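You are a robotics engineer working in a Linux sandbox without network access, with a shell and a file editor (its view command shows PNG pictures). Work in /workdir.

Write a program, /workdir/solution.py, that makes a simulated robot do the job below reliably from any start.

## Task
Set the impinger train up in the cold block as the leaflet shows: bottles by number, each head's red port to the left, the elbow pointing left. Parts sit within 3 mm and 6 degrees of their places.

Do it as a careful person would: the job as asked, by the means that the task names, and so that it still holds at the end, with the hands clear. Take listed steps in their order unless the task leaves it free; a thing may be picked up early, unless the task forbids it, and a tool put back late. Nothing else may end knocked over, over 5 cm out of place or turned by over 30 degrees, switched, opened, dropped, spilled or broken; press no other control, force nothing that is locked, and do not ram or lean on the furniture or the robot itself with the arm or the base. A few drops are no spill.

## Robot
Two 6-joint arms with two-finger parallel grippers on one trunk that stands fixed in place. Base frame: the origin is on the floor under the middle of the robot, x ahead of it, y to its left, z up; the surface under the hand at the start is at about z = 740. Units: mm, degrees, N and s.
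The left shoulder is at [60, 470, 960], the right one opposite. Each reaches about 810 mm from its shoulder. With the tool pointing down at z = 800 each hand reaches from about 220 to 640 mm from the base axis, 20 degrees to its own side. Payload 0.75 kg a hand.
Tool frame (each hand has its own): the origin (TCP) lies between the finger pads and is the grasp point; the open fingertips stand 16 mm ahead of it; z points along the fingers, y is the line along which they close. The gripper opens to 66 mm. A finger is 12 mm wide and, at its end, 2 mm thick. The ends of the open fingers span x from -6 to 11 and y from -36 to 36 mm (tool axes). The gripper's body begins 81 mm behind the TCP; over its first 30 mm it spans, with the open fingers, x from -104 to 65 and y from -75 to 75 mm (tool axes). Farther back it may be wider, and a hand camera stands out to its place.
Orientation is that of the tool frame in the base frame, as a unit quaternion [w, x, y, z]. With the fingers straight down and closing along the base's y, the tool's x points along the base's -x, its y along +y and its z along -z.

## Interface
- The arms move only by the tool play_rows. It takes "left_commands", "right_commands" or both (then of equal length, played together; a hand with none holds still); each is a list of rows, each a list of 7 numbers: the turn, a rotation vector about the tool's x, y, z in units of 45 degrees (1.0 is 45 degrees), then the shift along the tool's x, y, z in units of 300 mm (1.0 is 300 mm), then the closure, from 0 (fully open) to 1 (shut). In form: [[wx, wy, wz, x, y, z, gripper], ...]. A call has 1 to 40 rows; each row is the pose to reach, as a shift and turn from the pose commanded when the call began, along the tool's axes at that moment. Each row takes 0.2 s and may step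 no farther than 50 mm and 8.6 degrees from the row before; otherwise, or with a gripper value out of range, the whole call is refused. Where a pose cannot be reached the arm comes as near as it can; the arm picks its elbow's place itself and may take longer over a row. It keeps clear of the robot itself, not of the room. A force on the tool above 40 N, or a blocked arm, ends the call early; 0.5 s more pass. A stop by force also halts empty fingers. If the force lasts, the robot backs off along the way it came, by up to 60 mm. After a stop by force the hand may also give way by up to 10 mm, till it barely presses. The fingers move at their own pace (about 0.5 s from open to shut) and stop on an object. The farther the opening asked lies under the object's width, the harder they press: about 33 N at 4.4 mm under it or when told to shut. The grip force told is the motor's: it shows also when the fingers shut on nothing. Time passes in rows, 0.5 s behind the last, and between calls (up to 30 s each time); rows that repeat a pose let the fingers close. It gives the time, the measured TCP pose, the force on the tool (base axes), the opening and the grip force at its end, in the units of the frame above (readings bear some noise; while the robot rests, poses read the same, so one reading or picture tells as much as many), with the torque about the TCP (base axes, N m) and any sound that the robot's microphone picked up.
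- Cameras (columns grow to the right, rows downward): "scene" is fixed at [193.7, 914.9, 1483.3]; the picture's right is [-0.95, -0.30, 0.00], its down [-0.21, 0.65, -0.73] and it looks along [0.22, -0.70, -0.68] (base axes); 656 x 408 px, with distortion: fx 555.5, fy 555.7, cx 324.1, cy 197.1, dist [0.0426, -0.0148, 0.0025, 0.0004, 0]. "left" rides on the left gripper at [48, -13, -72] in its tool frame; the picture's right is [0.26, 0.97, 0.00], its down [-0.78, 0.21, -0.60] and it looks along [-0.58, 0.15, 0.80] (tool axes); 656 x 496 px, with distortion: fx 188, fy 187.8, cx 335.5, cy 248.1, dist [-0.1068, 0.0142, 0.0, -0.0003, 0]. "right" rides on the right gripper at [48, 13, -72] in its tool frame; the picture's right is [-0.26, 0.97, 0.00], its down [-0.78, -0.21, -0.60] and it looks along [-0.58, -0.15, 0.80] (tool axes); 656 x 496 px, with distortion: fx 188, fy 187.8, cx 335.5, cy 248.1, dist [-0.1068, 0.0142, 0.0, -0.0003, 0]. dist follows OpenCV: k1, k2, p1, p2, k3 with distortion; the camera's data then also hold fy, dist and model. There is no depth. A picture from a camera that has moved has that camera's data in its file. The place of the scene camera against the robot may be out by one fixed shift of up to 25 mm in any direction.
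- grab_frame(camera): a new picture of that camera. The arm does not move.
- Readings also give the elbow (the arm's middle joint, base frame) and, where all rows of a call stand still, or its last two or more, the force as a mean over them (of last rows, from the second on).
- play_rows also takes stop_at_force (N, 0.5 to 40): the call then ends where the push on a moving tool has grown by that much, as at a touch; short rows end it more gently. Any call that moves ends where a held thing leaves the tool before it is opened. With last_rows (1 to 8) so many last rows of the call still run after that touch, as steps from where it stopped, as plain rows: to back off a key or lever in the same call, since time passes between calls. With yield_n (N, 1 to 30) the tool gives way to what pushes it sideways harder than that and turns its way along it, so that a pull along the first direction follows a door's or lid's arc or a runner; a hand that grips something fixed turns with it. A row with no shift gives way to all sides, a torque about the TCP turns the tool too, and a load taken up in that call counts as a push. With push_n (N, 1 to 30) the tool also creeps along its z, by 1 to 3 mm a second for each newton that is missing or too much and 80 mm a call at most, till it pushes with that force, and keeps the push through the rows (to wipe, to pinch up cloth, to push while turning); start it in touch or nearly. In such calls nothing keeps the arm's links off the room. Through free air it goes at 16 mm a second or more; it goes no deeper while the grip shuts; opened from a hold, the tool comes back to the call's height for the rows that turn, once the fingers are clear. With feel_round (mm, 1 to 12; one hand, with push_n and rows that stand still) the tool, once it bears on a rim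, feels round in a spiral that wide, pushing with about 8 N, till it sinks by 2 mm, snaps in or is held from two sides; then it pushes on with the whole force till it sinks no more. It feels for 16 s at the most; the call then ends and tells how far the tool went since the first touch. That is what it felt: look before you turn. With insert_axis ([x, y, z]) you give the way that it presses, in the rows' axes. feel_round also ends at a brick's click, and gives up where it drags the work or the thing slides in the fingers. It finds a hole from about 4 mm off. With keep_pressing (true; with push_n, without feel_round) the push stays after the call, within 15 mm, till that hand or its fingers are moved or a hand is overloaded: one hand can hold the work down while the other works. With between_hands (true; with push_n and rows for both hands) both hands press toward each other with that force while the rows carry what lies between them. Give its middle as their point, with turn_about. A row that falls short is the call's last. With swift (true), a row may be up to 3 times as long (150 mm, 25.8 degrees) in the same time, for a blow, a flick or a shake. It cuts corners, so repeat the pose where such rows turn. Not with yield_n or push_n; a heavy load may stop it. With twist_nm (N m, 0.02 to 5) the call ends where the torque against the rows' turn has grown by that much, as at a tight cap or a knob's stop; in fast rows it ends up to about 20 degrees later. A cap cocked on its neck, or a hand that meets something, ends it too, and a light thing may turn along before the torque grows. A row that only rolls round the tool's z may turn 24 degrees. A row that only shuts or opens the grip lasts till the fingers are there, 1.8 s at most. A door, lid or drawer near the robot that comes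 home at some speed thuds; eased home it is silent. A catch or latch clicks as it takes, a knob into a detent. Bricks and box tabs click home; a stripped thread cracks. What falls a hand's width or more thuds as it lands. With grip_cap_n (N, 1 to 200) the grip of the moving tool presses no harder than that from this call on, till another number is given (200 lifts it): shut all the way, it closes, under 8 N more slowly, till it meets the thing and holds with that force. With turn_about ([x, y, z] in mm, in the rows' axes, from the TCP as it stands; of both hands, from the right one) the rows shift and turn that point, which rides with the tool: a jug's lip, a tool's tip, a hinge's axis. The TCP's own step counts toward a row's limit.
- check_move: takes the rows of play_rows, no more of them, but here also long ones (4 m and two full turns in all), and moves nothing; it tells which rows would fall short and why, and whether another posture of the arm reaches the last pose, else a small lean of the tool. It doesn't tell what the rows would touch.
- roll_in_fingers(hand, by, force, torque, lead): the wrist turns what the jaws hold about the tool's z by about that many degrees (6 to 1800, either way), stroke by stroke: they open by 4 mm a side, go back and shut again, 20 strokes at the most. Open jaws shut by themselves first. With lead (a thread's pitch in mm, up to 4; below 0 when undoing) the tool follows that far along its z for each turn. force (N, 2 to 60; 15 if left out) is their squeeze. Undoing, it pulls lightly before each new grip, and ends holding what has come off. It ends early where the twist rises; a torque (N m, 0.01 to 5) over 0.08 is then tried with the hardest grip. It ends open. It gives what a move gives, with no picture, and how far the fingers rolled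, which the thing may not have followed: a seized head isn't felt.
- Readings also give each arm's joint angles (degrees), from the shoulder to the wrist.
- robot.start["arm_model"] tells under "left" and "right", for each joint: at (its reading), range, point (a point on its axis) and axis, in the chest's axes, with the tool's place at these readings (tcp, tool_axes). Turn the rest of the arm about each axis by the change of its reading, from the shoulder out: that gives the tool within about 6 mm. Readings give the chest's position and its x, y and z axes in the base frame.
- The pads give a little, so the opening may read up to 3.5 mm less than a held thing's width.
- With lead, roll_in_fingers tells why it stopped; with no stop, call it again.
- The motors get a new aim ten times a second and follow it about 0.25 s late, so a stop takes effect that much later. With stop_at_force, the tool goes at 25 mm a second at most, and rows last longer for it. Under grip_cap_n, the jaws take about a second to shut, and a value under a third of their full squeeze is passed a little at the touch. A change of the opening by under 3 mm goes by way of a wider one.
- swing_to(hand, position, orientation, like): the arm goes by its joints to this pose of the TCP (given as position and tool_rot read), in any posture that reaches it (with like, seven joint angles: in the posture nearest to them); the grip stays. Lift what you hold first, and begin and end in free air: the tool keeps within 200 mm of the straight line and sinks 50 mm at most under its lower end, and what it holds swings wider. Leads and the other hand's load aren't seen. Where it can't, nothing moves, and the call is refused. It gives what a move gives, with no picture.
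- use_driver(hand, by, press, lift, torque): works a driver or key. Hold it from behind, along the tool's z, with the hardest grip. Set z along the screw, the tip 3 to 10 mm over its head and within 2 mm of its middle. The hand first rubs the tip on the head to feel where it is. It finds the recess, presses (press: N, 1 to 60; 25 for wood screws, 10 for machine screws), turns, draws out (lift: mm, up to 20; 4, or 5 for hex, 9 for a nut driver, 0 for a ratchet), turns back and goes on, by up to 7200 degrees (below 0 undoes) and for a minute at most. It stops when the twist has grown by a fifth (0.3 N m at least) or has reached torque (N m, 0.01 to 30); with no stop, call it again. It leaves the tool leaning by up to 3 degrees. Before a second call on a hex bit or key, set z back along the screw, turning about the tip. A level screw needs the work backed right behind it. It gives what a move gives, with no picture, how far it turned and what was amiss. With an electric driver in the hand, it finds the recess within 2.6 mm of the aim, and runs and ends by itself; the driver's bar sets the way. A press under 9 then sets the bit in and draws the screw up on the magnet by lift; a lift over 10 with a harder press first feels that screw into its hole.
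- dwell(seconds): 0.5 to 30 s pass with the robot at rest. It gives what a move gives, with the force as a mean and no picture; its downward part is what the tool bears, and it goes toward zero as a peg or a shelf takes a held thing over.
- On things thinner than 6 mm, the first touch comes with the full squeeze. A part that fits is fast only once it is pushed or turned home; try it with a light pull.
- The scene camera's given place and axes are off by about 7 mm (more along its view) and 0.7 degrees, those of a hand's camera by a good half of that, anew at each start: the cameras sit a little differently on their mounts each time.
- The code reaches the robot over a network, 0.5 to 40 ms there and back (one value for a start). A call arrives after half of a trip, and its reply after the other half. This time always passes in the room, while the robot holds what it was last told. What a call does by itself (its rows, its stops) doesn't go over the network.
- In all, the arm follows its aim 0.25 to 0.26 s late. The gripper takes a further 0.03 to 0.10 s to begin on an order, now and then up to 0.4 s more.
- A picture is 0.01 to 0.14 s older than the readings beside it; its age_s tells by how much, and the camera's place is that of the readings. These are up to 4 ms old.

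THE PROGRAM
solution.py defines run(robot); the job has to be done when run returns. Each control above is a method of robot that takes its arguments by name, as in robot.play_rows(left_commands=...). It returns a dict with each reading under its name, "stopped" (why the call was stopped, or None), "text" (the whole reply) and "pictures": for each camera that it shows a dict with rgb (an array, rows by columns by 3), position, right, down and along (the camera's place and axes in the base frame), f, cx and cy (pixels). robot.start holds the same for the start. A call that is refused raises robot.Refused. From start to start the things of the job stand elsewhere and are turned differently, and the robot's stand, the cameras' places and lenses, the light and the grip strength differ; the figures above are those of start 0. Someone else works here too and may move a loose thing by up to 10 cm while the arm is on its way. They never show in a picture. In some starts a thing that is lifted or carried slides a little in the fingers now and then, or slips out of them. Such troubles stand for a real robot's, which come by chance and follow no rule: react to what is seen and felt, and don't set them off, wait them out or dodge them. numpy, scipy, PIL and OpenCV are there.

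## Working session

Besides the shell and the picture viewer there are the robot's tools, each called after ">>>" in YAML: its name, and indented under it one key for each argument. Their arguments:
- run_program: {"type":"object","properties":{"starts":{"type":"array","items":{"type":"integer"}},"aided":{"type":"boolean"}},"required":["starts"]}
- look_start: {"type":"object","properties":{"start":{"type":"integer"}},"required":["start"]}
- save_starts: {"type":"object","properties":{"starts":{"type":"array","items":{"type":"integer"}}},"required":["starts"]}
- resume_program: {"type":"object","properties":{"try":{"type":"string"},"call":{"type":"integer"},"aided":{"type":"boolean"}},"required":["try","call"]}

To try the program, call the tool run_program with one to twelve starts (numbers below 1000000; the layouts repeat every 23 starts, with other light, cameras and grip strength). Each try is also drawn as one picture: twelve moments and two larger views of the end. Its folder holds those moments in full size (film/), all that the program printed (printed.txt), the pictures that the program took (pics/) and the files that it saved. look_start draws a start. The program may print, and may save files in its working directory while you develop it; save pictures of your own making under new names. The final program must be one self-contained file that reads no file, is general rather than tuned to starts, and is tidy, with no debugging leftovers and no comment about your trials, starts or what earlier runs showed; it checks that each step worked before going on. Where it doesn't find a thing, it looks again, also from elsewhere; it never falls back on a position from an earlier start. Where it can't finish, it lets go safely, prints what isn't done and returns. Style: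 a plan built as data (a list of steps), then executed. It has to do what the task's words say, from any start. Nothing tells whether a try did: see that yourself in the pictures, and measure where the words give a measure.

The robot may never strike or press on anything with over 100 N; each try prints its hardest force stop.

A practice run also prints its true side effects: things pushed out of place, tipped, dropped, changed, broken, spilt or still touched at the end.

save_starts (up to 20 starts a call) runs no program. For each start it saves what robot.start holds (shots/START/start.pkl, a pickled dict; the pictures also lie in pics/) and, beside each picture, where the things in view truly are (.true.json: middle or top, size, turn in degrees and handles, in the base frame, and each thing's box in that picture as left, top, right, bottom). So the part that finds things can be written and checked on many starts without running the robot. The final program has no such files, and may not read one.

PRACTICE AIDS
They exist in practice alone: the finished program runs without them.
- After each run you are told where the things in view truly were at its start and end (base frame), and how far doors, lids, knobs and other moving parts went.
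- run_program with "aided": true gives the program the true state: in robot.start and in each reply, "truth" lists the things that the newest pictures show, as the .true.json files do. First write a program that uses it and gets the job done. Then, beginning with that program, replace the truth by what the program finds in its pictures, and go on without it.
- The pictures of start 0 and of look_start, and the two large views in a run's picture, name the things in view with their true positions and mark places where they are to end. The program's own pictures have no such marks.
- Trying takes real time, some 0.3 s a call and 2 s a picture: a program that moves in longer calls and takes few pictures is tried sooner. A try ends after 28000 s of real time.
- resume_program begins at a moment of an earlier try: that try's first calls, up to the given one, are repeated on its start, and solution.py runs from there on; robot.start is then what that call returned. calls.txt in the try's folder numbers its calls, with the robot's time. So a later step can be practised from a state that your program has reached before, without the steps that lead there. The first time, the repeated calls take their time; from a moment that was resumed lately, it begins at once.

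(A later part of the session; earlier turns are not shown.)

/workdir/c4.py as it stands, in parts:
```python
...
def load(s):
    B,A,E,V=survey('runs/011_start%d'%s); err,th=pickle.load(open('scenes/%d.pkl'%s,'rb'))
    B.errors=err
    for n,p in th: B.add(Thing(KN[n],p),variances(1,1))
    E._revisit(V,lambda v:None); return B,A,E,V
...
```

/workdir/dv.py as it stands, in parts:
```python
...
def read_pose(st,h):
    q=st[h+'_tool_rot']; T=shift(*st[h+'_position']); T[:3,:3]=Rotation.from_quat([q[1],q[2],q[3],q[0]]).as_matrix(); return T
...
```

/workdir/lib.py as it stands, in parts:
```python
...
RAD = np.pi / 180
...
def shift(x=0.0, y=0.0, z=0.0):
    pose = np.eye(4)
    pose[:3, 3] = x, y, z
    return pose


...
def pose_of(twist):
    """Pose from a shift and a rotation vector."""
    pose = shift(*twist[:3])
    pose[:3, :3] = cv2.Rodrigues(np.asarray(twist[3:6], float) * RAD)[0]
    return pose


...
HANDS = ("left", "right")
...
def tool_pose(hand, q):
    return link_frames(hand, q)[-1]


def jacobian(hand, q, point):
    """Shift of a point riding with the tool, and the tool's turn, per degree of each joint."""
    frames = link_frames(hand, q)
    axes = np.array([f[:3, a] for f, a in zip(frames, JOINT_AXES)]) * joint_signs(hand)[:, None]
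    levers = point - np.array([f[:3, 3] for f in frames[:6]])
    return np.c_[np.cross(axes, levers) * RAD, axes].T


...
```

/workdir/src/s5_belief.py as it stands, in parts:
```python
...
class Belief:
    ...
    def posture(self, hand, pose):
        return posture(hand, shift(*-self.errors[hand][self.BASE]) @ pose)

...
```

```bash
cd /workdir && cat src/s90_room.py src/s91_planner.py src/s92_plan.py
```

```text
# ---------------------------------------------------------------- room to move

FINE, COARSE, FAR = 3.0, 8.0, 25.0


class Room:
    """Obstacles as points on their skins. Gaps to them count up to FAR."""

    def __init__(self, bodies):
        self.points = {spacing: np.vstack([np.zeros((0, 3))] + [
            moved(pose, shape.skin(spacing if shape.size < 120 or spacing == COARSE else 5.0)[0])
            for shape, pose in bodies]) for spacing in (FINE, COARSE)}

    def gap(self, shape, poses, spacing=FINE):
        """The least distance from the shape to the obstacles, for each of its poses."""
        points, gaps = self.points[spacing], np.full(len(poses), FAR)
        if len(poses):
            centres = moved(poses, shape.middle[None])[:, 0]
            reach, half = shape.size + FAR, shape.high - shape.middle + FAR
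            points = points[((points > centres.min(0) - reach) & (points < centres.max(0) + reach)).all(1)]
            for i, pose in enumerate(inverse(poses)):
                local = moved(pose, points)
                beyond = np.abs(local - shape.middle) > half
                near = local[~(beyond[:, 0] | beyond[:, 1] | beyond[:, 2])]
                if len(near):
                    gaps[i] = min(FAR, shape.distance(near).min())
        return gaps

    def finger_gaps(self, tools, opening):
        fingers = finger_bulk(round(opening))
        return np.minimum(self.gap(fingers, tools), over_table(fingers, tools) + 4)

    def arm_gaps(self, hand, postures, tools, opening):
        """The fingers' gaps and those of the rest of the arm, the table included."""
        rest = [self.gap(PALM[hand], tools, COARSE), over_table(PALM[hand], tools),
                self.gap(FOREARM, link_frames(hand, postures)[2], COARSE)]
        return self.finger_gaps(tools, opening), np.min(rest, 0)


def over_table(shape, poses):
    points = shape.skin(COARSE)[0] if shape.rods else np.vstack([corners for corners, _ in shape.hulls])
    return (poses[:, 2, :3] @ points.T).min(1) + poses[:, 2, 3] - TABLE


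def strain(postures):
    """The cost of coming near the joints' limits."""
    room = joint_room(postures)
    return np.where(room < 1, np.inf, 3 * np.maximum(1 - room / 18, 0) ** 2)


def tightness(gaps, scale):
    """The cost of a gap to an obstacle."""
    return np.where(gaps < -4, np.inf, 4 * np.exp(-np.maximum(gaps, -4) / scale))


# ---------------------------------------------------------------- grasps

WIDE, NARROW = 14.0, 7.0       # by how much the fingers open beyond the width of what they take


@dataclass(eq=False)
class Grasp:
    pose: np.ndarray           # of the tool in the thing's frame
    hold: Hold
    spare: float = WIDE

    @property
    def opening(self):
        return min(self.hold.width + self.spare, OPENING)


class Grasps:
    """All ways in which a hand can hold a kind of thing."""

    def __init__(self, kind):
        self.all, skin = [], Room([(kind.shape, np.eye(4))])
        for hold in kind.holds:
            frame = shift(*hold.point)
            frame[:3, :3] = frame_along(hold.axis)
            closings = spin(2, np.arange(0, 360, 15)) if hold.round else spin(0, (90, -90))
            poses = (frame @ closings)[:, None] @ spin(1, np.arange(0, 360, 15)) @ shift(-PAD_X, 0, -hold.depth)
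            poses = poses.reshape(-1, 4, 4)
            poses = poses[skin.gap(finger_bulk(round(hold.width)), poses) > -1.1]
            poses = poses[skin.gap(finger_bulk(round(hold.width + NARROW)), poses @ shift(z=-12)) > 1.5]
            poses = poses[np.minimum(*(skin.gap(PALM[hand], poses, COARSE) for hand in HANDS)) > 3]
            self.all += [Grasp(pose, hold) for pose in poses]
        self.poses = np.array([grasp.pose for grasp in self.all])
        self.widths = np.array([grasp.hold.width for grasp in self.all])
        self.flaws = np.array([grasp.hold.flaw for grasp in self.all])
        tree = KDTree(self.poses.reshape(-1, 16))
        matches = [tree.query((spin(2, turn) @ self.poses).reshape(-1, 16)) for turn in kind.turns]
        self.twins = np.array([np.where(miss < 0.01, twin, np.arange(len(twin))) for miss, twin in matches])


@functools.lru_cache(maxsize=None)
def grasps_of(kind):
    return grasps_of(BOTTLES[0]) if kind in BOTTLES[1:] else Grasps(kind)


def offers(hand):
    """Tool poses in which a hand may hold a thing out to the other one."""
    places = (330, 0, 1000), (310, 90, 1010), (400, 0, 1060), (310, -90, 1010)
    poses = np.array([own_side(hand, *place, heading, pitch, roll) for place in places for heading in (-45, -70, -95)
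                      for pitch in (15, 40, 65, 90) for roll in range(0, 360, 30)])
    return poses[joint_room(posture(hand, poses)) > 12]


OFFERS = {hand: offers(hand) for hand in HANDS}


# ---------------------------------------------------------------- planning

STAND_OFF = 65.0               # from how far back a hand comes at a thing
HANDOVER_COST = 3.0
HUB = (320, 330, 1100, -15, 30)
JOINT_REACH = np.array([10, 10, 8, 3, 4, 2.0])     # mm by which a degree of each joint may move the hand
SIGHT_LINE = Shape([upright(-200, -45, 6, PLAIN)])


@dataclass(eq=False)
class Leg:
    """One hand's part in carrying a thing."""
    thing: Thing
    hand: str
    grasp: Grasp
    way_out: np.ndarray = None     # shifts that lift the thing clear, if this hand picks it up
    offer: np.ndarray = None       # the other tool's pose, if this hand takes it over


def along(stations, step):
    """Points at most step apart on the polyline through the stations."""
    return np.vstack([stations[:1]] + [np.linspace(a, b, int(norm(b - a) / step) + 2)[1:]
                                       for a, b in zip(stations, stations[1:])])


def shifts(vectors):
    return poses_of(np.c_[vectors, 0 * vectors])


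def alike(grasp, other):
    gap = twist_of(inverse(grasp.pose) @ other.pose)
    return norm(gap[:3]) < 12 and norm(gap[3:]) < 25


class Planner:
    """Chooses grasps, handovers and paths by reach, room and view."""

    def __init__(self, arms, belief):
        self.arms, self.belief = arms, belief

    def room(self, without=(), arm=None):
        """The resting things but for some; also an arm and what it holds, if one is named."""
        things = [t for t in self.belief.things if t not in without and t.holder in (None, arm)]
        return Room([(t.kind.shape, self.belief.place(t)) for t in things] + (self.arms.bodies(arm) if arm else []))

    def _costs(self, hand, tools, widths, room, lift):
        """The costs of gripping or letting go at tool poses, and by how much to open there."""
        postures = self.belief.posture(hand, tools)
        costs = strain(postures) + 0.8 * (tools[:, 2, 0] + 0.3) ** 2 + 0.5 * (tools[:, 2, 2] + 1)
        for poses in (tools @ shift(z=-STAND_OFF), shift(z=lift) @ tools):
            costs += 0.5 * strain(self.belief.posture(hand, poses))
        costs[(over_table(PALM[hand], tools) < 0) | (over_table(finger_bulk(20), tools) < -5)] = np.inf
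        spares = np.full(len(tools), WIDE)
        for width in set(widths):
            some = np.flatnonzero((widths == width) & np.isfinite(costs))
            fingers, rest = room.arm_gaps(hand, postures[some], tools[some], width + WIDE)
            cramp = tightness(fingers, 3)
            tight = np.flatnonzero((fingers < 4) & (fingers > -8) & (rest > -4))
            narrow = 0.8 + tightness(room.finger_gaps(tools[some[tight]], width + NARROW), 3)
            spares[some[tight[narrow < cramp[tight]]]] = NARROW
            cramp[tight] = np.minimum(cramp[tight], narrow)
            costs[some] += cramp + tightness(rest, 7)
        return costs, spares

    def placing(self, hand, grasp, kind, seats, room):
        """The cheapest of some seats for a thing in this grasp: its cost, its index and the opening."""
        widths = np.full(len(seats), grasp.hold.width)
        costs, spares = self._costs(hand, seats @ grasp.pose, widths, room, kind.way_in[0][1])
        best = costs.argmin()
        return costs[best] + grasp.hold.flaw, best, min(grasp.hold.width + spares[best], OPENING)

    def _ways_out(self, thing, room):
        """Ways to lift a thing clear of its neighbours, with their costs, the best first."""
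        pose, shape = thing.pose, thing.kind.shape
        ways = [[(0, 0, height)] for height in (55, 115)]
        ways += [[5 * Z, reach * spin(2, heading)[:3, 0] + 5 * Z, reach * spin(2, heading)[:3, 0] + height * Z]
                 for reach in (25, 55, 90) for heading in range(0, 360, 30) for height in (55, 115)]
        if pose[2, 2] > 0.95 and pose[2, 3] > TABLE + 40:
            return [(0, np.array([x * pose[:3, 0] + z * Z for x, z in thing.kind.way_in[::-1]]))]
        rated = []
        for way in ways:
            stations = np.array([0 * Z] + way)
            gaps = room.gap(shape, shifts(along(stations, 7)) @ pose)
            cost = max(0, min(gaps[0], 1) - gaps.min() - 1) + 0.5 * tightness(gaps[-1], 7)
            rated.append((cost + norm(np.diff(stations, axis=0), axis=1).sum() / 150, stations[1:]))
            if len(rated) == 2 and min(cost for cost, _ in rated) < 1.2:
                break
        return sorted(rated, key=lambda r: r[0])[:6]

    def _pick_up(self, leg, ways, room):
        """Checks the way in to a grasp and gives the leg its way out. Returns what they cost."""
        hand, tool = leg.hand, leg.thing.pose @ leg.grasp.pose

        def cost_of(tools, opening):
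            postures = self.belief.posture(hand, tools)
            if joint_room(postures).min() < 0:
                return np.inf
            gaps = np.minimum(*room.arm_gaps(hand, postures, tools, opening))
            return max(0, min(gaps[0], 4) - gaps.min() - 0.5)

        costs = [cost + cost_of(shifts(along(np.vstack([0 * Z, way]), 15)) @ tool, leg.grasp.hold.width)
                 for cost, way in ways]
        leg.way_out = ways[int(np.argmin(costs))][1]
        return min(costs) + cost_of(tool @ shifts(np.outer(np.linspace(0, -STAND_OFF, 6), Z)), leg.grasp.opening)

    def _takeovers(self, leg, hopes, room):
        """Good grasps for the other hand to take a thing over: cost, index of the grasp and leg."""
        grasps, taker, given = grasps_of(leg.thing.kind), OTHER[leg.hand], leg.grasp
        giver = Room([(finger_bulk(round(given.hold.width + spare)), given.pose) for spare in (0, WIDE)]
                     + [(PALM[leg.hand], given.pose)])
        facing = angle_between(grasps.poses[:, :3, 2], given.pose[:3, 2])
        costs = np.where(facing > 60, hopes + 0.4 * np.abs(facing - 120) / 60, np.inf)
        costs[norm(grasps.poses[:, :3, 3] - given.pose[:3, 3], axis=1) < 12] += 3
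        order = np.argsort(costs + np.random.default_rng(0).uniform(0, 0.6, len(costs)))[:260]
        order, cramp = order[np.isfinite(costs[order])], np.full(len(costs), np.inf)
        for width in set(grasps.widths[order]):
            some = order[grasps.widths[order] == width]
            fingers = np.minimum(*(giver.gap(finger_bulk(round(width + s)), grasps.poses[some]) for s in (0, WIDE)))
            palm = giver.gap(PALM[taker], grasps.poses[some], COARSE)
            cramp[some] = np.where(np.minimum(fingers, palm) > 2, tightness(fingers, 4) + tightness(palm, 9), np.inf)
        found = []
        for i in np.argsort(costs + cramp)[:40]:
            if len(found) < 6 and np.isfinite(cramp[i]) and not any(alike(grasps.all[i], f[2].grasp) for f in found):
                cost, offer = self._offer(leg, grasps.all[i], room)
                if np.isfinite(cost):
                    found.append((HANDOVER_COST + cramp[i] + cost, i, Leg(leg.thing, taker, grasps.all[i], offer=offer)))
        return found

    def _offer(self, leg, grasp, room):
        """The best pose in which to hold a thing out for the other hand's grasp, and its cost."""
        giver, taker = leg.hand, OTHER[leg.hand]
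        parts = OFFERS[giver] @ inverse(leg.grasp.pose)
        tools = {giver: OFFERS[giver], taker: parts @ grasp.pose}
        postures = {hand: self.belief.posture(hand, tools[hand]) for hand in HANDS}
        costs = strain(self.belief.posture(taker, tools[taker] @ shift(z=-STAND_OFF)))
        for hand in HANDS:
            costs += strain(postures[hand]) + np.nan_to_num(np.abs(postures[hand][:, [3, 5]]).sum(1)) / 500
            costs += 0.5 * np.maximum(tools[hand][:, 2, 2] + 0.2, 0) + np.maximum(tools[hand][:, 1, 2] * SIDE[hand], 0)
        for i in np.argsort(costs)[:8]:
            if not np.isfinite(costs[i]):
                break
            elbows = {hand: link_frames(hand, postures[hand][i])[2] for hand in HANDS}
            gaps = [room.gap(leg.thing.kind.shape, parts[i:i + 1], COARSE)]
            for hand in HANDS:
                gaps += room.arm_gaps(hand, postures[hand][i:i + 1], tools[hand][i:i + 1], OPENING)
                other = Room([(FOREARM, elbows[OTHER[hand]])])
                gaps += [other.gap(PALM[hand], tools[hand][i:i + 1], COARSE), other.gap(FOREARM, elbows[hand][None], COARSE)]
            if np.min(gaps) >= FAR:
                return costs[i], tools[giver][i]
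        return np.inf, None

    def route(self, things, seat, held=None):
        """The cheapest legs that bring one of the things, or that of the held leg, to a seat."""
        kind, grasps = things[0].kind, grasps_of(things[0].kind)
        room = self.room(things if len(things) == 1 else ())
        to_seat = {hand: (self._costs(hand, seat @ grasps.poses, grasps.widths, room, kind.way_in[0][1])[0]
                          + grasps.flaws)[grasps.twins].min(0) for hand in HANDS}
        by_handover = {hand: HANDOVER_COST + 0.5 + min(to_seat[OTHER[hand]].min(), HANDOVER_COST + to_seat[hand].min())
                       for hand in HANDS}
        queue, tickets, rooms, ways, checked, passed = [], itertools.count(), {}, {}, [], []

        def push(cost, legs, finish, stages=("finish", "pass on")):
            hopes = {"finish": finish, "pass on": by_handover[legs[-1].hand]}
            hopes["check"] = min(hopes.values()) + (0 if held else ways[legs[0].thing][0][0])
            for stage in stages:
                if np.isfinite(cost + hopes[stage]):
                    heapq.heappush(queue, (cost + hopes[stage], next(tickets), stage, cost, legs, finish))

        def among(leg, legs):
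            return any((leg.thing, leg.hand) == (old.thing, old.hand) and alike(leg.grasp, old.grasp) for old in legs)

        if held:
            push(0, [held], self.placing(held.hand, held.grasp, kind, seat @ spin(2, kind.turns), room)[0])
        for thing in () if held else things:
            rooms[thing] = self.room([thing])
            ways[thing] = self._ways_out(thing, rooms[thing])
            for hand in HANDS:
                costs, spares = self._costs(hand, thing.pose @ grasps.poses, grasps.widths, rooms[thing], 55)
                for i in np.flatnonzero(np.isfinite(costs)):
                    grasp = Grasp(grasps.poses[i], grasps.all[i].hold, spares[i])
                    push(costs[i], [Leg(thing, hand, grasp)], to_seat[hand][i], ["check"])
        while queue:
            self.cost, _, stage, cost, legs, finish = heapq.heappop(queue)
            last = legs[-1]
            if stage == "finish":
                return legs
            if stage == "check" and len(checked) < 80 and (finish < by_handover[last.hand] or not among(last, checked)):
                checked.append(last)
                push(cost + self._pick_up(last, ways[last.thing], rooms[last.thing]), legs, finish)
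            if stage == "pass on" and len(passed) < 20 and len(legs) < 3 and not among(last, passed):
                passed.append(last)
                taker = OTHER[last.hand]
                hopes = to_seat[taker] if len(legs) > 1 else np.minimum(to_seat[taker], by_handover[taker])
                for price, i, leg in self._takeovers(last, hopes, room):
                    push(cost + price, legs + [leg], to_seat[taker][i])
        raise Trouble(f"found no way to bring the {kind.name} to its place")

    def path(self, hand, goal):
        """Postures that take an arm and its load to a posture, clear of the things and the other arm."""
        start, room = self.belief.joints(hand), self.room(arm=OTHER[hand])
        load = [t for t in self.belief.things if t.holder == hand]
        lifted, hub = np.array([0, -1, 0, 0, 0, 0]), self.belief.posture(hand, own_side(hand, *HUB))
        options = [[goal]] + [[start + a * lifted, goal + b * lifted, goal]
                              for a, b in ((6, 6), (0, 12), (12, 0), (13, 13), (6, 22), (22, 6), (22, 22), (32, 32))]
        options += [[start + a * lifted, hub, goal + a * lifted, goal] for a in (0, 10, 25)]
        best = None
        for option in options:
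            postures = along(np.array([start] + option) * JOINT_REACH, 25) / JOINT_REACH
            tools = self.belief.tool(hand, postures)
            gaps = [*room.arm_gaps(hand, postures, tools, self.arms.width[hand])]
            gaps += [np.minimum(room.gap(t.kind.shape, tools @ t.pose, COARSE), over_table(t.kind.shape, tools @ t.pose))
                     for t in load]
            gaps = np.min(gaps, 0)
            ends = [gaps[k] - 2 + 0.25 * norm(tools[:, :3, 3] - tools[k, :3, 3], axis=1) for k in (0, -1)]
            lack = (np.minimum(22, np.minimum(*ends)) - gaps).max()
            if best is None or lack < best[0]:
                best = lack, gaps.min(), option
            if lack <= 0:
                break
        if best[0] > 8 and best[1] < 6:
            raise Trouble(f"found no clear path for the {hand} arm")
        return best[2]

    def viewpoints(self, point, count, hands=HANDS, avoid=()):
        """(hand, posture) from which the cameras see a point closely, from directions well apart."""
        looks = np.array([spin(2, heading) @ spin(1, -pitch) @ POINTING_DOWN @ spin(2, roll)
                          for heading in range(0, 360, 30) for pitch in (10, 25, 40) for roll in range(0, 360, 60)])
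        room, options = self.room(), []
        for hand, distance in itertools.product(hands, (200, 260)):
            tools = shift(*point) @ looks @ shift(-58, 13 * SIDE[hand], 72 - distance)
            postures = self.belief.posture(hand, tools)
            costs = strain(postures) + distance / 100 + np.nan_to_num(np.abs(postures[:, [3, 5]]).sum(1)) / 300
            options += [(costs[i], hand, postures[i], tools[i]) for i in np.flatnonzero(np.isfinite(costs))]
        chosen, sights = [], list(avoid)
        while options and len(chosen) < count:
            crowding = [sum(3 * np.exp(-angle_between(tool[:3, 2], s) / 20) for s in sights) for *_, tool in options]
            _, hand, q, tool = options.pop(int(np.argmin([o[0] + c for o, c in zip(options, crowding)])))
            hidden = room.gap(SIGHT_LINE, shift(*(point - tool[:3, 3])) @ tool[None], COARSE)[0] < 0
            if not hidden and np.min(room.arm_gaps(hand, q[None], tool[None], OPENING)) > 20:
                chosen.append((hand, q))
                sights.append(tool[:3, 2])
        return sorted(chosen, key=lambda c: c[0])


# ---------------------------------------------------------------- the plan

@dataclass(eq=False)
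class Step:
    """A part goes onto its anchors, each a point on the block or on the part of an earlier step."""
    title: str
    kind: Kind
    anchors: list
    thing: Thing = None


def build_plan():
    red_port, blue_port = (-PORT_X, 0, CAP_HEIGHT), (PORT_X, 0, CAP_HEIGHT)
    packs = [Step(f"ice pack into slot {i + 1}", ICE_PACK, [(None, (*slot, BLOCK_FLOOR))]) for i, slot in enumerate(SLOTS)]
    bottles = [Step(f"bottle {i + 1} into well {i + 1}", kind, [(None, (*well, BLOCK_FLOOR))])
               for i, (kind, well) in enumerate(zip(BOTTLES, WELLS))]
    heads = [Step(f"head onto bottle {i + 1}", HEAD, [(below, (0, 0, BOTTLE_HEIGHT))]) for i, below in enumerate(bottles)]
    bridges = [Step(f"bridge from head {i + 1} to head {i + 2}", BRIDGE, [(heads[i], blue_port), (heads[i + 1], red_port)])
               for i in range(3)]
    return packs + bottles + heads + bridges + [Step("elbow onto head 1", ELBOW, [(heads[0], red_port)]),
                                                Step("drying tube onto head 4", DRYER, [(heads[3], blue_port)])]


def seat_of(step, block):
    """The pose that a step's part is to have: on its anchors, in line with them or with the block."""
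    points = np.array([moved((below.thing if below else block).pose, np.array(point)) for below, point in step.anchors])
    line = points[-1] - points[0] if len(points) > 1 else block.pose[:3, 0]
    return shift(*points.mean(0)) @ spin(2, np.degrees(np.arctan2(line[1], line[0])))
```

```bash
cd /workdir && cat src/s93_job.py src/dev_job.py src/dev_rec.py dv.py ed.py build.py tr.py p1.py
```

```text
# ---------------------------------------------------------------- doing it

class Job:
    """Carries out the steps of a plan, and looks after each one."""
    ATTEMPTS = 7

    def __init__(self, robot, plan):
        self.plan, self.belief = plan, Belief()
        self.arms = Arms(robot, self.belief)
        self.eyes, self.planner = Eyes(self.arms, self.belief), Planner(self.arms, self.belief)
        self.block, self.held, self.lost_at = None, None, []

    # ---- getting about

    def go(self, hand, goal, alone=True):
        """Takes an arm to a posture; unless they are to meet, the other arm makes way first."""
        if joint_room(goal) < -4:
            raise Trouble(f"the {hand} arm can't reach there")
        if alone:
            self.park(OTHER[hand])
        self.arms.travel(hand, self.planner.path(hand, goal))

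    def park(self, hand):
        parked = own_side(hand, *PARKED)
        if norm(self.belief.tool(hand)[:3, 3] - parked[:3, 3]) > 60:
            self.go(hand, self.belief.posture(hand, parked), alone=False)

    def back_off(self, hand, distance=STAND_OFF):
        self.arms.line(hand, self.belief.tool(hand) @ shift(z=-distance), step=15)

    # ---- finding things

    def survey(self):
        """Finds the block and whatever else shows from above."""
        for hand in sorted(HANDS, key=lambda h: -SIDE[h] * self.belief.tool(h)[1, 3]):
            self.arms.swing(hand, posture(hand, own_side(hand, *PARKED)))
        for sideways in (0, 50, -50):
            views = []
            for hand in HANDS:
                for x, y, *rest in SURVEY:
                    self.arms.travel(hand, [self.belief.posture(hand, own_side(hand, x, y + sideways, *rest))])
                    views.append(self.eyes.shoot(hand))
                self.park(hand)
            self.block = self.block or self.eyes.find_block(views)
            if self.block:
                self.eyes.find_all(views)
                if self.eyes.of_kind(RACK):
                    return
        if not self.block:
            raise Trouble("the cold block is nowhere to be seen")

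    def close_ups(self, point, count):
        views = []
        for hand, goal in self.planner.viewpoints(point, count, [h for h in HANDS if not self.held or h != self.held.hand]):
            try:
                self.go(hand, goal)
                views.append(self.eyes.shoot(hand))
            except Trouble as trouble:
                print(f"left out a view: {trouble}")
        return views

    def search(self, kinds, most=30):
        """Looks closely for things of these kinds: where they were lost, by the rack, then all over the table."""
        spots = self.lost_at + [seed for merit, kind, seed in sorted(self.eyes.suspects, key=lambda s: -s[0])
                                if merit > 0.5 and kind in kinds][:3]
        spots += [moved(rack.pose, np.array([x, y, 20.0])) for rack in self.eyes.of_kind(RACK)
                  for x in (120, -100, 10) for y in (70 * np.sign(rack.pose[1, 1]),)]
        grid = [np.array([x, y, TABLE + 20]) for x in (340, 500, 660) for y in range(-480, 600, 160)]
        spots += sorted(grid, key=lambda p: norm(p - spots[0]) if spots else 0)
        for spot in spots[:most]:
            if not any(self.eyes.lacking(kind) for kind in kinds):
                break
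            views = self.close_ups(spot, 3)
            if views:
                self.eyes.find_all(views, PARTS)
        self.lost_at = []

    def lose(self, thing):
        place = self.belief.place(thing)
        self.lost_at.insert(0, np.r_[moved(place, thing.kind.shape.middle)[:2], TABLE + 25])
        self.belief.remove(thing)
        for step in self.plan:
            step.thing = None if step.thing is thing else step.thing

    # ---- handling

    def gripping(self, leg):
        return -6 < self.arms.width[leg.hand] - leg.grasp.hold.width < 3

    def take(self, leg, alone=True):
        """Comes at a thing along the fingers, looking twice on the way, and grips it."""
        hand, thing, grasp = leg.hand, leg.thing, leg.grasp
        planned = self.belief.place(thing)

        def tool(back):
            return self.belief.place(thing) @ grasp.pose @ shift(z=-back)

        self.go(hand, self.belief.posture(hand, tool(STAND_OFF)), alone)
        self.arms.open_to(hand, grasp.opening)
        for back in (25, 0):
            seen = self.eyes.look(hand, [thing])[thing]
            distance, angle = difference(thing.kind, self.belief.place(thing), planned)
            if seen is False or distance > 12 or angle > 15:
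                self.back_off(hand, 40 - 1.6 * back)
                if seen is False and not thing.holder:
                    self.lose(thing)
                raise Trouble(f"the {thing.kind.name} is not where it was")
            self.arms.line(hand, tool(back))
            self.arms.trim(hand, tool(back), np.zeros(3), 1.0, 2.0, 4)
        self.arms.shut(hand, grasp.hold.width)
        if not self.gripping(leg):
            self.arms.open_to(hand, grasp.opening)
            self.back_off(hand)
            self.belief.loosen(thing, about(thing.pose, thing.kind.shape.middle, 4, 8))
            raise Trouble(f"the fingers missed the {thing.kind.name}")

    def hold(self, leg):
        """Notes that a thing now goes with a hand."""
        thing = leg.thing
        self.belief.hand_to(thing, leg.hand)
        thing.pose = shift(y=-moved(thing.pose, np.array(leg.grasp.hold.point))[1]) @ thing.pose
        self.belief.loosen(thing, about(thing.pose, np.array(leg.grasp.hold.point), 1, 3))
        self.held = leg

    def check_hold(self, watched=()):
        """Looks at the held thing, and at what else is watched, and notes how it sits in the fingers."""
        leg = self.held
        verdicts = self.eyes.look(leg.hand, watched)
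        if self.arms.width[leg.hand] < 2.5:
            raise Trouble(f"the {leg.thing.kind.name} has slipped out")
        leg.grasp = Grasp(inverse(leg.thing.pose), leg.grasp.hold)
        return verdicts

    def pick_up(self, leg):
        self.take(leg)
        self.hold(leg)
        start = self.belief.tool(leg.hand)
        for way in leg.way_out:
            self.arms.line(leg.hand, shift(*way) @ start, step=12)
        self.check_hold()

    def hand_over(self, leg):
        giver = self.held
        self.go(giver.hand, self.belief.posture(giver.hand, leg.offer))
        before = giver.grasp
        self.check_hold()
        if not alike(before, giver.grasp):
            raise Trouble(f"the {leg.thing.kind.name} has slid in the fingers")
        self.take(leg, alone=False)
        self.hold(leg)
        self.arms.open_to(giver.hand, giver.grasp.opening)
        self.back_off(giver.hand)
        self.check_hold()

    def set_in(self, step):
        """Takes the held part down its way in, presses it home and lets go."""
        hand, thing, kind = self.held.hand, self.held.thing, step.kind
        below = [(anchor.thing if anchor else self.block) for anchor, _ in step.anchors]
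        _, best, opening = self.planner.placing(hand, self.held.grasp, kind, seat_of(step, self.block) @ spin(2, kind.turns),
                                                self.planner.room())

        def tool(x, z):
            return seat_of(step, self.block) @ shift(x, 0, z) @ spin(2, kind.turns[best]) @ inverse(thing.pose)

        self.go(hand, self.belief.posture(hand, tool(*kind.way_in[0])))
        for station in kind.way_in:
            if station is not kind.way_in[0]:
                self.arms.line(hand, tool(*station))
                self.arms.trim(hand, tool(*station), thing.pose[:3, 3], 1.0, 1.5, 3)
            verdicts = self.check_hold(below)
            if any(verdicts[base] is False for base in below):
                raise Trouble(f"the place for the {kind.name} is not where it was")
        self.arms.trim(hand, tool(*kind.way_in[-1]), thing.pose[:3, 3], (0.35, 0.35, 1.5), 0.8, 7)
        self.push_home(hand, thing, tool(0, 0))
        self.arms.relax(hand)
        self.arms.open_to(hand, opening)
        self.let_go()
        step.thing = thing
        self.back_off(hand)
        self.eyes.look(hand, [thing])

    def push_home(self, hand, thing, home):
        self.arms.line(hand, home, step=5)
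        for force, radius in ((5, 0), (8, 0.7), (12, 1.5)):
            turn = np.radians(np.arange(0, 361, 60))
            self.arms.press(hand, force, np.vstack([radius * np.c_[np.cos(turn), np.sin(turn)], (0, 0)]) if radius else [(0, 0)] * 2)
            if self.arms.miss(hand, home, thing.pose[:3, 3])[2] > -0.8:
                break

    def let_go(self):
        thing, self.held = self.held.thing, None
        self.belief.hand_to(thing, None)
        self.belief.loosen(thing, about(thing.pose, thing.kind.shape.middle, 1.5, 2.5))

    # ---- steps

    def in_place(self, step):
        if step.thing is None or step.thing.doubts:
            return False
        distance, angle = difference(step.kind, step.thing.pose, seat_of(step, self.block))
        return distance < 2.2 and angle < 4

    def attempt(self, step):
        """Brings a part to its place, planning anew each time that it has changed hands."""
        if self.eyes.lacking(step.kind) and not self.held:
            self.search([step.kind])
        for _ in range(6):
            things = [self.held.thing] if self.held else [step.thing] if step.thing else [
                t for t in self.eyes.of_kind(step.kind) if all(t is not other.thing for other in self.plan)]
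            if not things:
                raise Trouble(f"no {step.kind.name} is to be seen")
            legs = self.planner.route(things, seat_of(step, self.block), self.held)
            if not self.held:
                step.thing = None
                self.pick_up(legs[0])
            elif len(legs) > 1:
                self.hand_over(legs[1])
            else:
                return self.set_in(step)
        raise Trouble(f"the {step.kind.name} found no good grasp")

    def recover(self):
        """Gets the arms and the belief into a state from which to plan again."""
        if self.held and self.arms.width[self.held.hand] < 2.5:
            thing, self.held = self.held.thing, None
            self.lose(thing)

    def do(self, step):
        for _ in range(self.ATTEMPTS):
            try:
                self.attempt(step)
                if self.in_place(step):
                    return
                print(f"{step.title}: it doesn't sit right")
            except Trouble as trouble:
                print(f"{step.title}: {trouble}")
                self.recover()
        raise Trouble(f"gave up on: {step.title}")

    def run(self):
        self.survey()
        self.search(PARTS, 6)
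        for step in self.plan:
            self.do(step)
        for hand in HANDS:
            self.park(hand)


class Spy:
    """wraps methods to keep a diary"""
    def __init__(self, robot, job):
        self.robot, self.job, self.looks, self.f = robot, job, [], open('diary.txt', 'w', buffering=1)
        B, A, E, P = job.belief, job.arms, job.eyes, job.planner
        for obj, names in ((job, 'do survey search pick_up hand_over set_in push_home lose recover put_down inspect nudge'), (A, 'trim press shut line swing'), (P, 'route path'), (E, 'look track shoot find_all')):
            for n in names.split():
                if hasattr(obj, n): setattr(obj, n, self.wrap(n, getattr(obj, n)))
    def say(self, *a): print('%6.1f #%d' % (self.robot.last['t'], len(self.robot.log) - 1), *a, file=self.f)
    def wrap(self, name, fn):
        pre, post = getattr(self, 'pre_' + name, None), getattr(self, 'post_' + name, None)
        def call(*a, **k):
            if pre: pre(*a, **k)
            try: r = fn(*a, **k)
            except Trouble as e:
                if name in ('route', 'path', 'line', 'press', 'trim', 'shut', 'pick_up', 'hand_over', 'set_in'): self.say('TROUBLE in', name, e)
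                raise
            if post: post(r, *a, **k)
            return r
        return call
    def pre_do(self, step): self.say('=====', step.title, 'cpu %.0f' % time.process_time())
    def pre_search(self, kinds, *a): self.say('search', [k.name for k in kinds if self.job.eyes.lacking(k)])
    def post_find_all(self, r, *a): self.say('lacking', [k.name for k in PARTS + [RACK, BOARD] if self.job.eyes.lacking(k)])
    def pre_lose(self, t): self.say('LOSE', t.kind.name)
    def pre_swing(self, h, q): self.say('swing', h)
    def post_route(self, legs, *a):
        d = lambda l: '%s h%d o%.0f' % (l.hand, [h.point == l.grasp.hold.point for h in l.thing.kind.holds].index(True), l.grasp.opening)
        P = self.job.belief.place(legs[0].thing)
        self.say('route %.1f' % self.job.planner.cost, ' > '.join(map(d, legs)), P[:3, 3].round(), 'tilt %.0f pitch %.0f' % (angle_between(P[:3, 2], Z), angle_between((P @ legs[0].grasp.pose)[:3, 2], -Z)), '' if legs[0].way_out is None else legs[0].way_out.round().tolist())
    def pre_trim(self, hand, pose, focus, *a): self.n0, self.m0 = len(self.robot.log), self.job.arms.miss(hand, pose, focus)
    def post_trim(self, r, hand, pose, focus, *a):
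        m = self.job.arms.miss(hand, pose, focus); self.say('  trim', len(self.robot.log) - self.n0, self.m0[:3].round(1), '->', m[:3].round(1), '%.1f deg' % norm(m[3:]))
    def post_shut(self, r, hand, w): self.say('  shut', w, self.job.arms.width[hand])
    def pre_push_home(self, hand, thing, home, *a): self.home = hand, home, thing.pose[:3, 3]; self.say('  push_home pitch %.0f q' % angle_between(home[:3, 2], -Z), self.job.belief.joints(hand).round())
    def post_push_home(self, *a): self.home = None
    def contact(self, what):
        if getattr(self, 'home', None): self.say('   ', what, self.job.arms.miss(*self.home).round(1), 'F', self.robot.last[self.home[0] + '_contact_force'], self.robot.last.get('sound') or '')
    def post_line(self, *a, **k): self.contact('line')
    def post_press(self, r, hand, force, *a): self.contact('press %g' % force)
    def post_shoot(self, view, hand):
        self.view, self.fits = view, []
    def pre_track(self, view, thing, *a): self.before = inverse(view.pose) @ self.job.belief.place(thing)
    def post_track(self, r, view, thing, *a):
        f = self.job.eyes.last_fit
        if f is not None and view is self.view:
            a, b = self.before, inverse(view.pose) @ self.job.belief.place(thing); m = thing.kind.shape.middle
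            self.fits.append((thing, r, f.support, f.expected, norm(moved(a, m) - moved(b, m)), difference(thing.kind, a, b)[1]))
    def post_look(self, r, hand, watched=()):
        B = self.job.belief
        self.say('  look', ' '.join('%s%s:%s%.2f/%d(%.1f,%.1f)' % ('*' * bool(t.holder), t.kind.name[:3] + t.kind.name[-1], {True: '', False: 'NO', None: '?'}[v], s, n, d, a) for t, v, s, n, d, a in self.fits if t.holder or t in watched or t.kind is BLOCK or v is False))
        self.looks.append((len(self.robot.log) - 1, hand, self.view.pose, self.view.grey, [(t.kind.name, B.place(t)) for t in B.things], B.tool(hand)))
    def post_set_in(self, r, step):
        if step.thing:
            g = twist_of(inverse(seat_of(step, self.job.block)) @ step.thing.pose)
            self.say('  SEAT', g[:3].round(1), '%.1f deg' % difference(step.kind, step.thing.pose, seat_of(step, self.job.block))[1])
    def save(self): pickle.dump(self.looks, open('looks.pkl', 'wb'))


def run(robot):
    robot = Recorder(robot)
    job = Job(robot, build_plan()); spy = Spy(robot, job)
    job.ATTEMPTS = 3
    try: job.run()
    except Trouble as e: print('END', e)
    finally: robot.save(); spy.save(); print('t', robot.last['t'], 'cpu %.0f' % time.process_time())


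# ======================= development only
import pickle, time, os
np.set_printoptions(suppress=True, precision=2, linewidth=170)


class Recorder:
    def __init__(self, robot):
        self._r, self.start, self.Refused, self.log, self.last, self.truth = robot, robot.start, robot.Refused, [], dict(robot.start), {}
        self.keep('start', {}, robot.start)

    def keep(self, name, k, r):
        s = {a: b for a, b in r.items() if a != 'pictures'}
        s['pictures'] = {c: {a: b for a, b in p.items() if a != 'rgb'} for c, p in (r.get('pictures') or {}).items()}
        self.last.update(s); self.log.append((name, k, s))

    def __getattr__(self, name):
        def call(**k):
            try: r = getattr(self._r, name)(**k)
            except self.Refused as e:
                self.log.append((name, k, {'refused': str(e)})); raise
            self.keep(name, k, r); return r
        return call

    def save(self): pickle.dump(self.log, open('log.pkl', 'wb'))
import pickle,time,sys
from lib import *
np.set_printoptions(suppress=True,precision=2,linewidth=170)
def read_pose(st,h):
    q=st[h+'_tool_rot']; T=shift(*st[h+'_position']); T[:3,:3]=Rotation.from_quat([q[1],q[2],q[3],q[0]]).as_matrix(); return T
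def crop(view,c,half,S=300,draw=()):
    n=unit(np.array(c)-view.eye); r=unit(np.cross(n,[0,0,1.])); dn=np.cross(n,r)
    u,v=np.meshgrid(*[np.linspace(-half,half,S)]*2); X=np.array(c)+u[...,None]*r+v[...,None]*dn
    uv=view.project(X)[0].astype(np.float32); im=cv2.remap(np.ascontiguousarray(view.rgb[:,:,::-1]),uv[...,0],uv[...,1],cv2.INTER_CUBIC)
    for P,col in draw:
        d=P-view.eye; X=view.eye+d*(norm(np.array(c)-view.eye)/(d@n))[:,None]-c
        for a,b in (np.c_[X@r,X@dn]/half+1)*(S-1)/2:
            if 0<=a<S-2 and 0<=b<S-1: im[int(round(b)),int(round(a))]=col; im[int(round(b)),int(round(a))+1]=col
    return im
def sheet(ims,n,name='v/a.png'):
    ims=list(ims); ims+=[0*ims[0]]*(-len(ims)%n)
    cv2.imwrite('/workdir/'+name,np.vstack([np.hstack(ims[i:i+n]) for i in range(0,len(ims),n)]))
import glob,os
class Replay:
    """plays a recorded run back, whatever the arguments"""
    class Refused(Exception): pass
    def __init__(s,folder):
        s.log=pickle.load(open(folder+'/log.pkl','rb')); s.folder=folder; s.i=0
        s.files=sorted(glob.glob(folder+'/pics/*.png'),key=lambda f:int(os.path.basename(f).split('_')[0])); s.index={}
        n=0; nums=sorted({int(os.path.basename(f).split('_')[0]) for f in s.files})
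        for i,(name,k,r) in enumerate(s.log):
            if r.get('pictures'): s.index[i]=nums[n] if n<len(nums) else None; n+=1
        s.start=s.reply(0)
    def reply(s,i):
        r=dict(s.log[i][2])
        if 'refused' in r: raise s.Refused(r['refused'])
        r['pictures']={c:dict(p,rgb=cv2.imread('%s/pics/%03d_%s.png'%(s.folder,s.index[i],c))[:,:,::-1].copy()) for c,p in r['pictures'].items()}
        return r
    def __getattr__(s,name):
        def call(**k):
            s.i+=1
            if s.i>=len(s.log) or s.log[s.i][0]!=name: raise SystemExit('replay diverged at %d: %s'%(s.i,name))
            return s.reply(s.i)
        return call
def overlay(view,items,S=1):
    im=cv2.resize(np.ascontiguousarray(view.rgb[:,:,::-1]),None,fx=S,fy=S,interpolation=cv2.INTER_CUBIC)
    for shape,pose,col in items:
        o=Outline(view,shape,pose,[])
        for u,v in (view.project(moved(pose,o.points))[0]+.5)*S: cv2.circle(im,(int(u),int(v)),0 if S<2 else 1,col,-1)
    return im
def sub(f,a,b):
    f='/workdir/'+f
    s=open(f).read(); assert s.count(a)==1,(f,a,s.count(a)); open(f,'w').write(s.replace(a,b))
def between(f,a,b,new):
    """replace from the start of a up to (not including) b; b None = to the end"""
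    f='/workdir/'+f
    s=open(f).read(); assert s.count(a)==1,(f,a,s.count(a)); i=s.index(a); j=len(s) if b is None else s.index(b,i+1)
    open(f,'w').write(s[:i]+new+s[j:])
import glob,sys
def text(extra=()):
    return ''.join(open(f).read() for f in sorted(glob.glob('/workdir/src/s[0-9]*.py'))+list(extra))
if __name__=='__main__':
    open('/workdir/lib.py','w').write(text())
    if len(sys.argv)>1:
        open('/workdir/solution.py','w').write(text([a for a in sys.argv[1:] if a!='final']))
import json,pickle,numpy as np
def truth(s):
    out={}
    for c in ['scene','left','right']:
        for t in json.load(open(f'/workdir/shots/{s}/pics/000_{c}.true.json'))['things']:
            out[(t['name'],tuple(t['centre']))]=t
    return list(out.values())
from c4 import *
def desc(l,P):
    T=P@l.grasp.pose; return '%s h%d w%.0f%s'%(l.hand[0].upper(),[h is l.grasp.hold for h in (BOTTLES[0] if l.thing.kind in BOTTLES else l.thing.kind).holds].index(True),l.grasp.opening,' p%.0f'%angle_between(T[:3,2],-Z) if l.offer is None else '')
for s in map(int,sys.argv[1:]):
    B,A,E,V=load(s); P=Planner(A,B); block=E.of_kind(BLOCK)[0]; plan=build_plan(); out=[]; t0=time.time()
    for h in HANDS: B.arm_moved(h,posture(h,own_side(h,*PARKED)))
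    for st in plan:
        free=[x for x in E.of_kind(st.kind) if not any(o.thing is x for o in plan)]; seat=seat_of(st,block)
        if not free: st.thing=Thing(st.kind,seat); B.add(st.thing,variances(1,1)); continue
        t=time.time()
        try:
            legs=P.route(free,seat); l=legs[0]; st.thing=l.thing
            out.append('%s:%.1f[%s%s]%.0fs'%(st.kind.name[:4],P.cost,'>'.join(desc(x,l.thing.pose) for x in legs),' out%d'%len(l.way_out) if len(l.way_out)==3 else '',time.time()-t))
        except Trouble as e: st.thing=free[0]; out.append('%s:FAIL %s %.0fs'%(st.kind.name,st.thing.pose[:3,3].round(),time.time()-t))
        st.thing.pose=seat
    print(s,'%.0fs'%(time.time()-t0),' '.join(out),flush=True)
```

```bash
cd /workdir && cat > f1.py <<'EOF'
from dv import *
def chain(folder):
    log=pickle.load(open(folder+'/log.pkl','rb')); cmd={}; out=[]
    for i,(n,k,r) in enumerate(log):
        if 'refused' in r: continue
        if n=='swing_to':
            h=k['hand']; T=shift(*k['position']); T[:3,:3]=Rotation.from_quat(np.roll(k['orientation'],-1)).as_matrix(); cmd[h]=T
        elif n=='play_rows':
            h='left' if 'left_commands' in k else 'right'; row=np.array(k[h+'_commands'][-1])
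            if h not in cmd: continue
            cmd[h]=cmd[h]@pose_of(np.r_[row[3:6]*300,row[:3]*45])
            if r['stopped']: del cmd[h]; continue
        else: continue
        T=read_pose(r,h); q=posture(h,T); c=posture(h,cmd[h])
        out.append(dict(i=i,h=h,q=q,c=c,F=np.array(r[h+'_contact_force']),M=np.array(r[h+'_wrist_torque']),n=len(k.get(h+'_commands',[])),t=r['t'],w=r[h+'_width'],ja=r[h+'_joint angles'],r=r))
    return out
if __name__=='__main__':
  for f in sys.argv[1:]:
    D=chain(f)
    for h in HANDS:
        E=[d for d in D if d['h']==h]
        if len(E)<30: continue
        tau=np.array([jacobian(h,d['q'],tool_pose(h,d['q'])[:3,3]).T@np.r_[d['F'],d['M']*1000*RAD] for d in E])
        e=np.array([d['q']-d['c'] for d in E])
        print(f,h,len(E))
        for j in range(6):
            A=np.c_[e[:,j],np.ones(len(e))]; s=np.linalg.lstsq(A,tau[:,j],rcond=None)[0]
            print(j,'K %.1f'%s[0],'zero at %.2f'%(-s[1]/s[0]),'res %.1f of %.1f'%((tau[:,j]-A@s).std(),tau[:,j].std()),'e pct',np.percentile(e[:,j],[2,15,50,85,98]))
EOF
export OMP_NUM_THREADS=1; python f1.py runs/012_start7 runs/012_start0; sed -n 1,70p runs/012_start7/diary.txt | cut -c1-200
```

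```text
runs/012_start7 left 291
0 K 6.9 zero at 0.13 res 5.5 of 5.7 e pct [-0.49 -0.23  0.04  0.26  0.42]
1 K 45.7 zero at 1.28 res 34.9 of 59.9 e pct [-2.07  0.25  1.01  2.05  2.41]
2 K 45.9 zero at 0.77 res 24.4 of 38.4 e pct [-1.17  0.01  0.69  1.1   1.69]
3 K 12.6 zero at -0.04 res 3.3 of 5.0 e pct [-0.45 -0.24 -0.03  0.19  0.88]
4 K 17.3 zero at 0.07 res 10.7 of 12.3 e pct [-0.97 -0.43 -0.1   0.24  0.51]
5 K 1.5 zero at -0.06 res 0.7 of 0.9 e pct [-0.6  -0.26  0.04  0.31  0.59]
runs/012_start0 left 155
0 K 4.3 zero at -0.09 res 4.3 of 4.5 e pct [-0.43 -0.26 -0.01  0.26  0.45]
1 K 40.1 zero at 1.03 res 28.2 of 42.9 e pct [-1.03  0.24  0.88  1.85  2.06]
2 K 33.3 zero at 0.54 res 22.3 of 28.2 e pct [-0.43 -0.08  0.38  0.89  1.53]
3 K 2.7 zero at 0.06 res 2.5 of 2.6 e pct [-0.46 -0.22 -0.    0.18  0.77]
4 K 12.7 zero at 0.13 res 7.9 of 8.7 e pct [-0.53 -0.27  0.    0.34  0.59]
5 K 0.4 zero at 0.15 res 0.7 of 0.7 e pct [-0.72 -0.32 -0.    0.31  0.64]
   0.0 #0 swing left
   1.9 #1 swing right
  45.0 #28 lacking []
  45.0 #28 search []
  45.0 #28 ===== ice pack into slot 1 cpu 27
  45.0 #28 route 1.1 left h5 o34 [331. 230. 740.] tilt 0 pitch 0 [[0.0, 0.0, 55.0]]
  77.5 #31   look colk:1.00/101(1.0,0.2) icek:1.00/51(0.6,0.1)
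  83.2 #36   trim 4 [ 1.   0.2 -1.3] -> [ 0.3 -1.   0.8] 0.3 deg
  83.2 #37   look colk:0.99/103(0.3,0.1) icek:NO0.06/35(0.0,0.0) icek:1.00/51(0.3,0.0)
  85.6 #39   trim 1 [-1.1  1.8 -2.2] -> [0.1 0.7 0. ] 0.1 deg
  87.8 #40   shut 20 19.6
  89.6 #42   look *icek:0.94/33(0.5,0.8) colk:1.00/100(0.3,0.0)
  89.6 #42 route 0.7 left h5 o34 [329. 231. 798.] tilt 1 pitch 1 [[0.0, 0.0, 55.0]]
  93.4 #44   look *icek:0.71/35(0.1,0.1) colk:1.00/173(0.8,0.1)
  97.8 #48   trim 3 [ 2.5 -2.4  3.7] -> [-1.3  0.8 -0.5] 0.8 deg
  97.8 #49   look *icek:0.74/34(0.1,0.1) colk:1.00/124(0.1,0.1)
 104.7 #56   trim 7 [-1.5  0.7 -0.9] -> [ 2.9 -0.7  2.4] 0.6 deg
 104.7 #56   push_home pitch 1 q [ 27.  38.  74.   1.  69. 123.]
 107.1 #57     line [ 0.7 -0.4 -0.8  0.1 -0.1  0. ] F [-3.4, 1.4, 3.6] 
 108.4 #58     press 5 [ 0.1 -0.3 -0.6  0.1  0.1  0. ] F [2.7, -1.1, 16.7] 
 112.1 #62   look colk:1.00/209(0.4,0.1) icek:1.00/51(0.2,0.5)
 112.1 #62   SEAT [-0.2 -0.4  0.7] 0.4 deg
 112.1 #62 ===== ice pack into slot 2 cpu 29
 112.1 #62 route 1.2 left h5 o34 [556. 437. 740.] tilt 0 pitch 15 [[0.0, 0.0, 55.0]]
 114.7 #64   look icek:1.00/72(1.5,0.2)
 120.3 #69   trim 4 [0.3 0.4 1.4] -> [-1.4 -0.5 -1. ] 0.4 deg
 120.3 #70   look icek:1.00/65(0.5,0.2)
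 121.7 #71   trim 0 [-0.3  0.8  0.4] -> [-0.3  0.8  0.4] 0.5 deg
 124.1 #72   shut 20 19.4
 125.8 #74   look *icek:1.00/55(0.4,0.3)
 125.8 #74 route 0.8 left h5 o34 [551. 437. 793.] tilt 0 pitch 15 [[0.0, 0.0, 55.0]]
 133.0 #76   look *icek:0.96/48(6.1,2.0) colk:0.99/106(0.5,0.1)
 137.1 #80   trim 3 [ 0.2 -0.6  4.3] -> [-2.3  1.9 -1.8] 0.5 deg
 137.1 #81   look *icek:1.00/43(0.7,0.9) colk:0.99/107(0.6,0.1)
 143.9 #88   trim 7 [-2.7  1.6 -1.9] -> [-1.2 -0.2 -1.2] 0.6 deg
 143.9 #88   push_home pitch 14 q [ 36.  50.  51.  10.  69. -51.]
 146.5 #89     line [ 0.5 -0.  -1.8  0.  -0.1 -0.1] F [1.4, 0.3, 9.2] 
 148.0 #90     press 5 [ 0.5 -0.3 -1.8 -0.1  0.1  0. ] F [-1.6, 0.9, 15.9] 
 150.6 #91     press 8 [ 0.4 -0.6 -1.6 -0.3  0.4  0.2] F [0.0, -0.2, 22.8] 
 153.1 #92     press 12 [-0.2 -1.  -1.3 -0.5  0.9  0.3] F [3.6, -3.6, 31.9] 
 157.2 #96   look colk:1.00/123(0.7,0.1) icek:1.00/40(1.1,0.7)
 157.2 #96   SEAT [-1.6  2.   1.5] 1.9 deg
 157.2 #96 route 1.5 left h5 o34 [524.  96. 751.] tilt 2 pitch 14 [[0.0, 0.0, 55.0]]
 159.0 #98   look colk:0.98/114(0.1,0.0) icek:1.00/37(0.2,0.3)
 163.6 #102   trim 3 [ 3.4 -0.2  4.3] -> [-0.4 -0.4  0.3] 0.3 deg
 163.6 #103   look colk:0.93/89(0.1,0.1) icek:0.93/44(0.6,0.9)
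 169.0 #108   trim 4 [ 0.9 -0.1  1.8] -> [-1.2  2.  -1.7] 0.9 deg
 171.5 #109   shut 20 19.6
 173.2 #111   look *icek:0.96/50(1.0,1.1) colk:0.99/107(0.2,0.0)
 173.2 #111 route 0.4 left h5 o34 [521.  95. 800.] tilt 0 pitch 14 [[0.0, 0.0, 55.0]]
 174.9 #113   look *icek:0.94/49(0.1,0.1) colk:0.99/108(0.1,0.0)
 178.9 #117   trim 3 [1.9 1.2 1.1] -> [ 0.5 -0.6  1.5] 0.3 deg
 178.9 #118   look *icek:0.98/52(0.1,0.1) colk:0.99/100(0.1,0.0)
 185.8 #125   trim 7 [ 0.7 -0.5  1.5] -> [ 1.  -1.   0.5] 0.3 deg
 185.8 #125   push_home pitch 15 q [ 36.  50.  52.  11.  68. -52.]
 188.3 #126     line [-0.4 -0.3 -1.2  0.   0.1 -0.1] F [-0.6, -0.5, 5.3] 
 189.9 #127     press 5 [-0.6 -0.2 -1.  -0.   0.2  0.1] F [2.6, -3.0, 17.6] 
 192.4 #128     press 8 [-0.7 -0.4 -0.9 -0.2  0.5  0. ] F [-0.6, -0.7, 22.8] 
 195.0 #129     press 12 [-0.7 -1.3 -0.6 -0.8  0.9  0.1] F [2.1, -2.5, 30.5] 
 199.0 #133   look colk:1.00/114(0.5,0.1) icek:0.91/47(0.9,1.0)
 199.0 #133   SEAT [-2.3  1.   1. ] 1.4 deg
 199.0 #133 route 1.6 left h5 o34 [523.  96. 750.] tilt 1 pitch 14 [[0.0, 0.0, 55.0]]
 200.8 #135   look colk:1.00/115(0.1,0.0) icek:1.00/38(0.7,1.1)
 206.7 #140   trim 4 [ 1.7 -1.   7.5] -> [-0.7 -0.  -1.5] 0.5 deg
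 206.7 #141   look colk:0.93/89(0.0,0.0) icek:0.97/40(0.5,0.5)
 212.1 #146   trim 4 [0.3 0.2 1.7] -> [-0.2  0.9 -0.1] 0.4 deg
 214.6 #147   shut 20 19.5
 216.3 #149   look *icek:0.91/57(1.9,0.8) colk:0.99/107(0.6,0.1)
 216.3 #149 route 0.4 left h5 o34 [522.  96. 798.] tilt 1 pitch 15 [[0.0, 0.0, 55.0]]
 218.0 #151   look *icek:0.93/55(0.9,1.2) colk:0.98/118(0.3,0.0)
```

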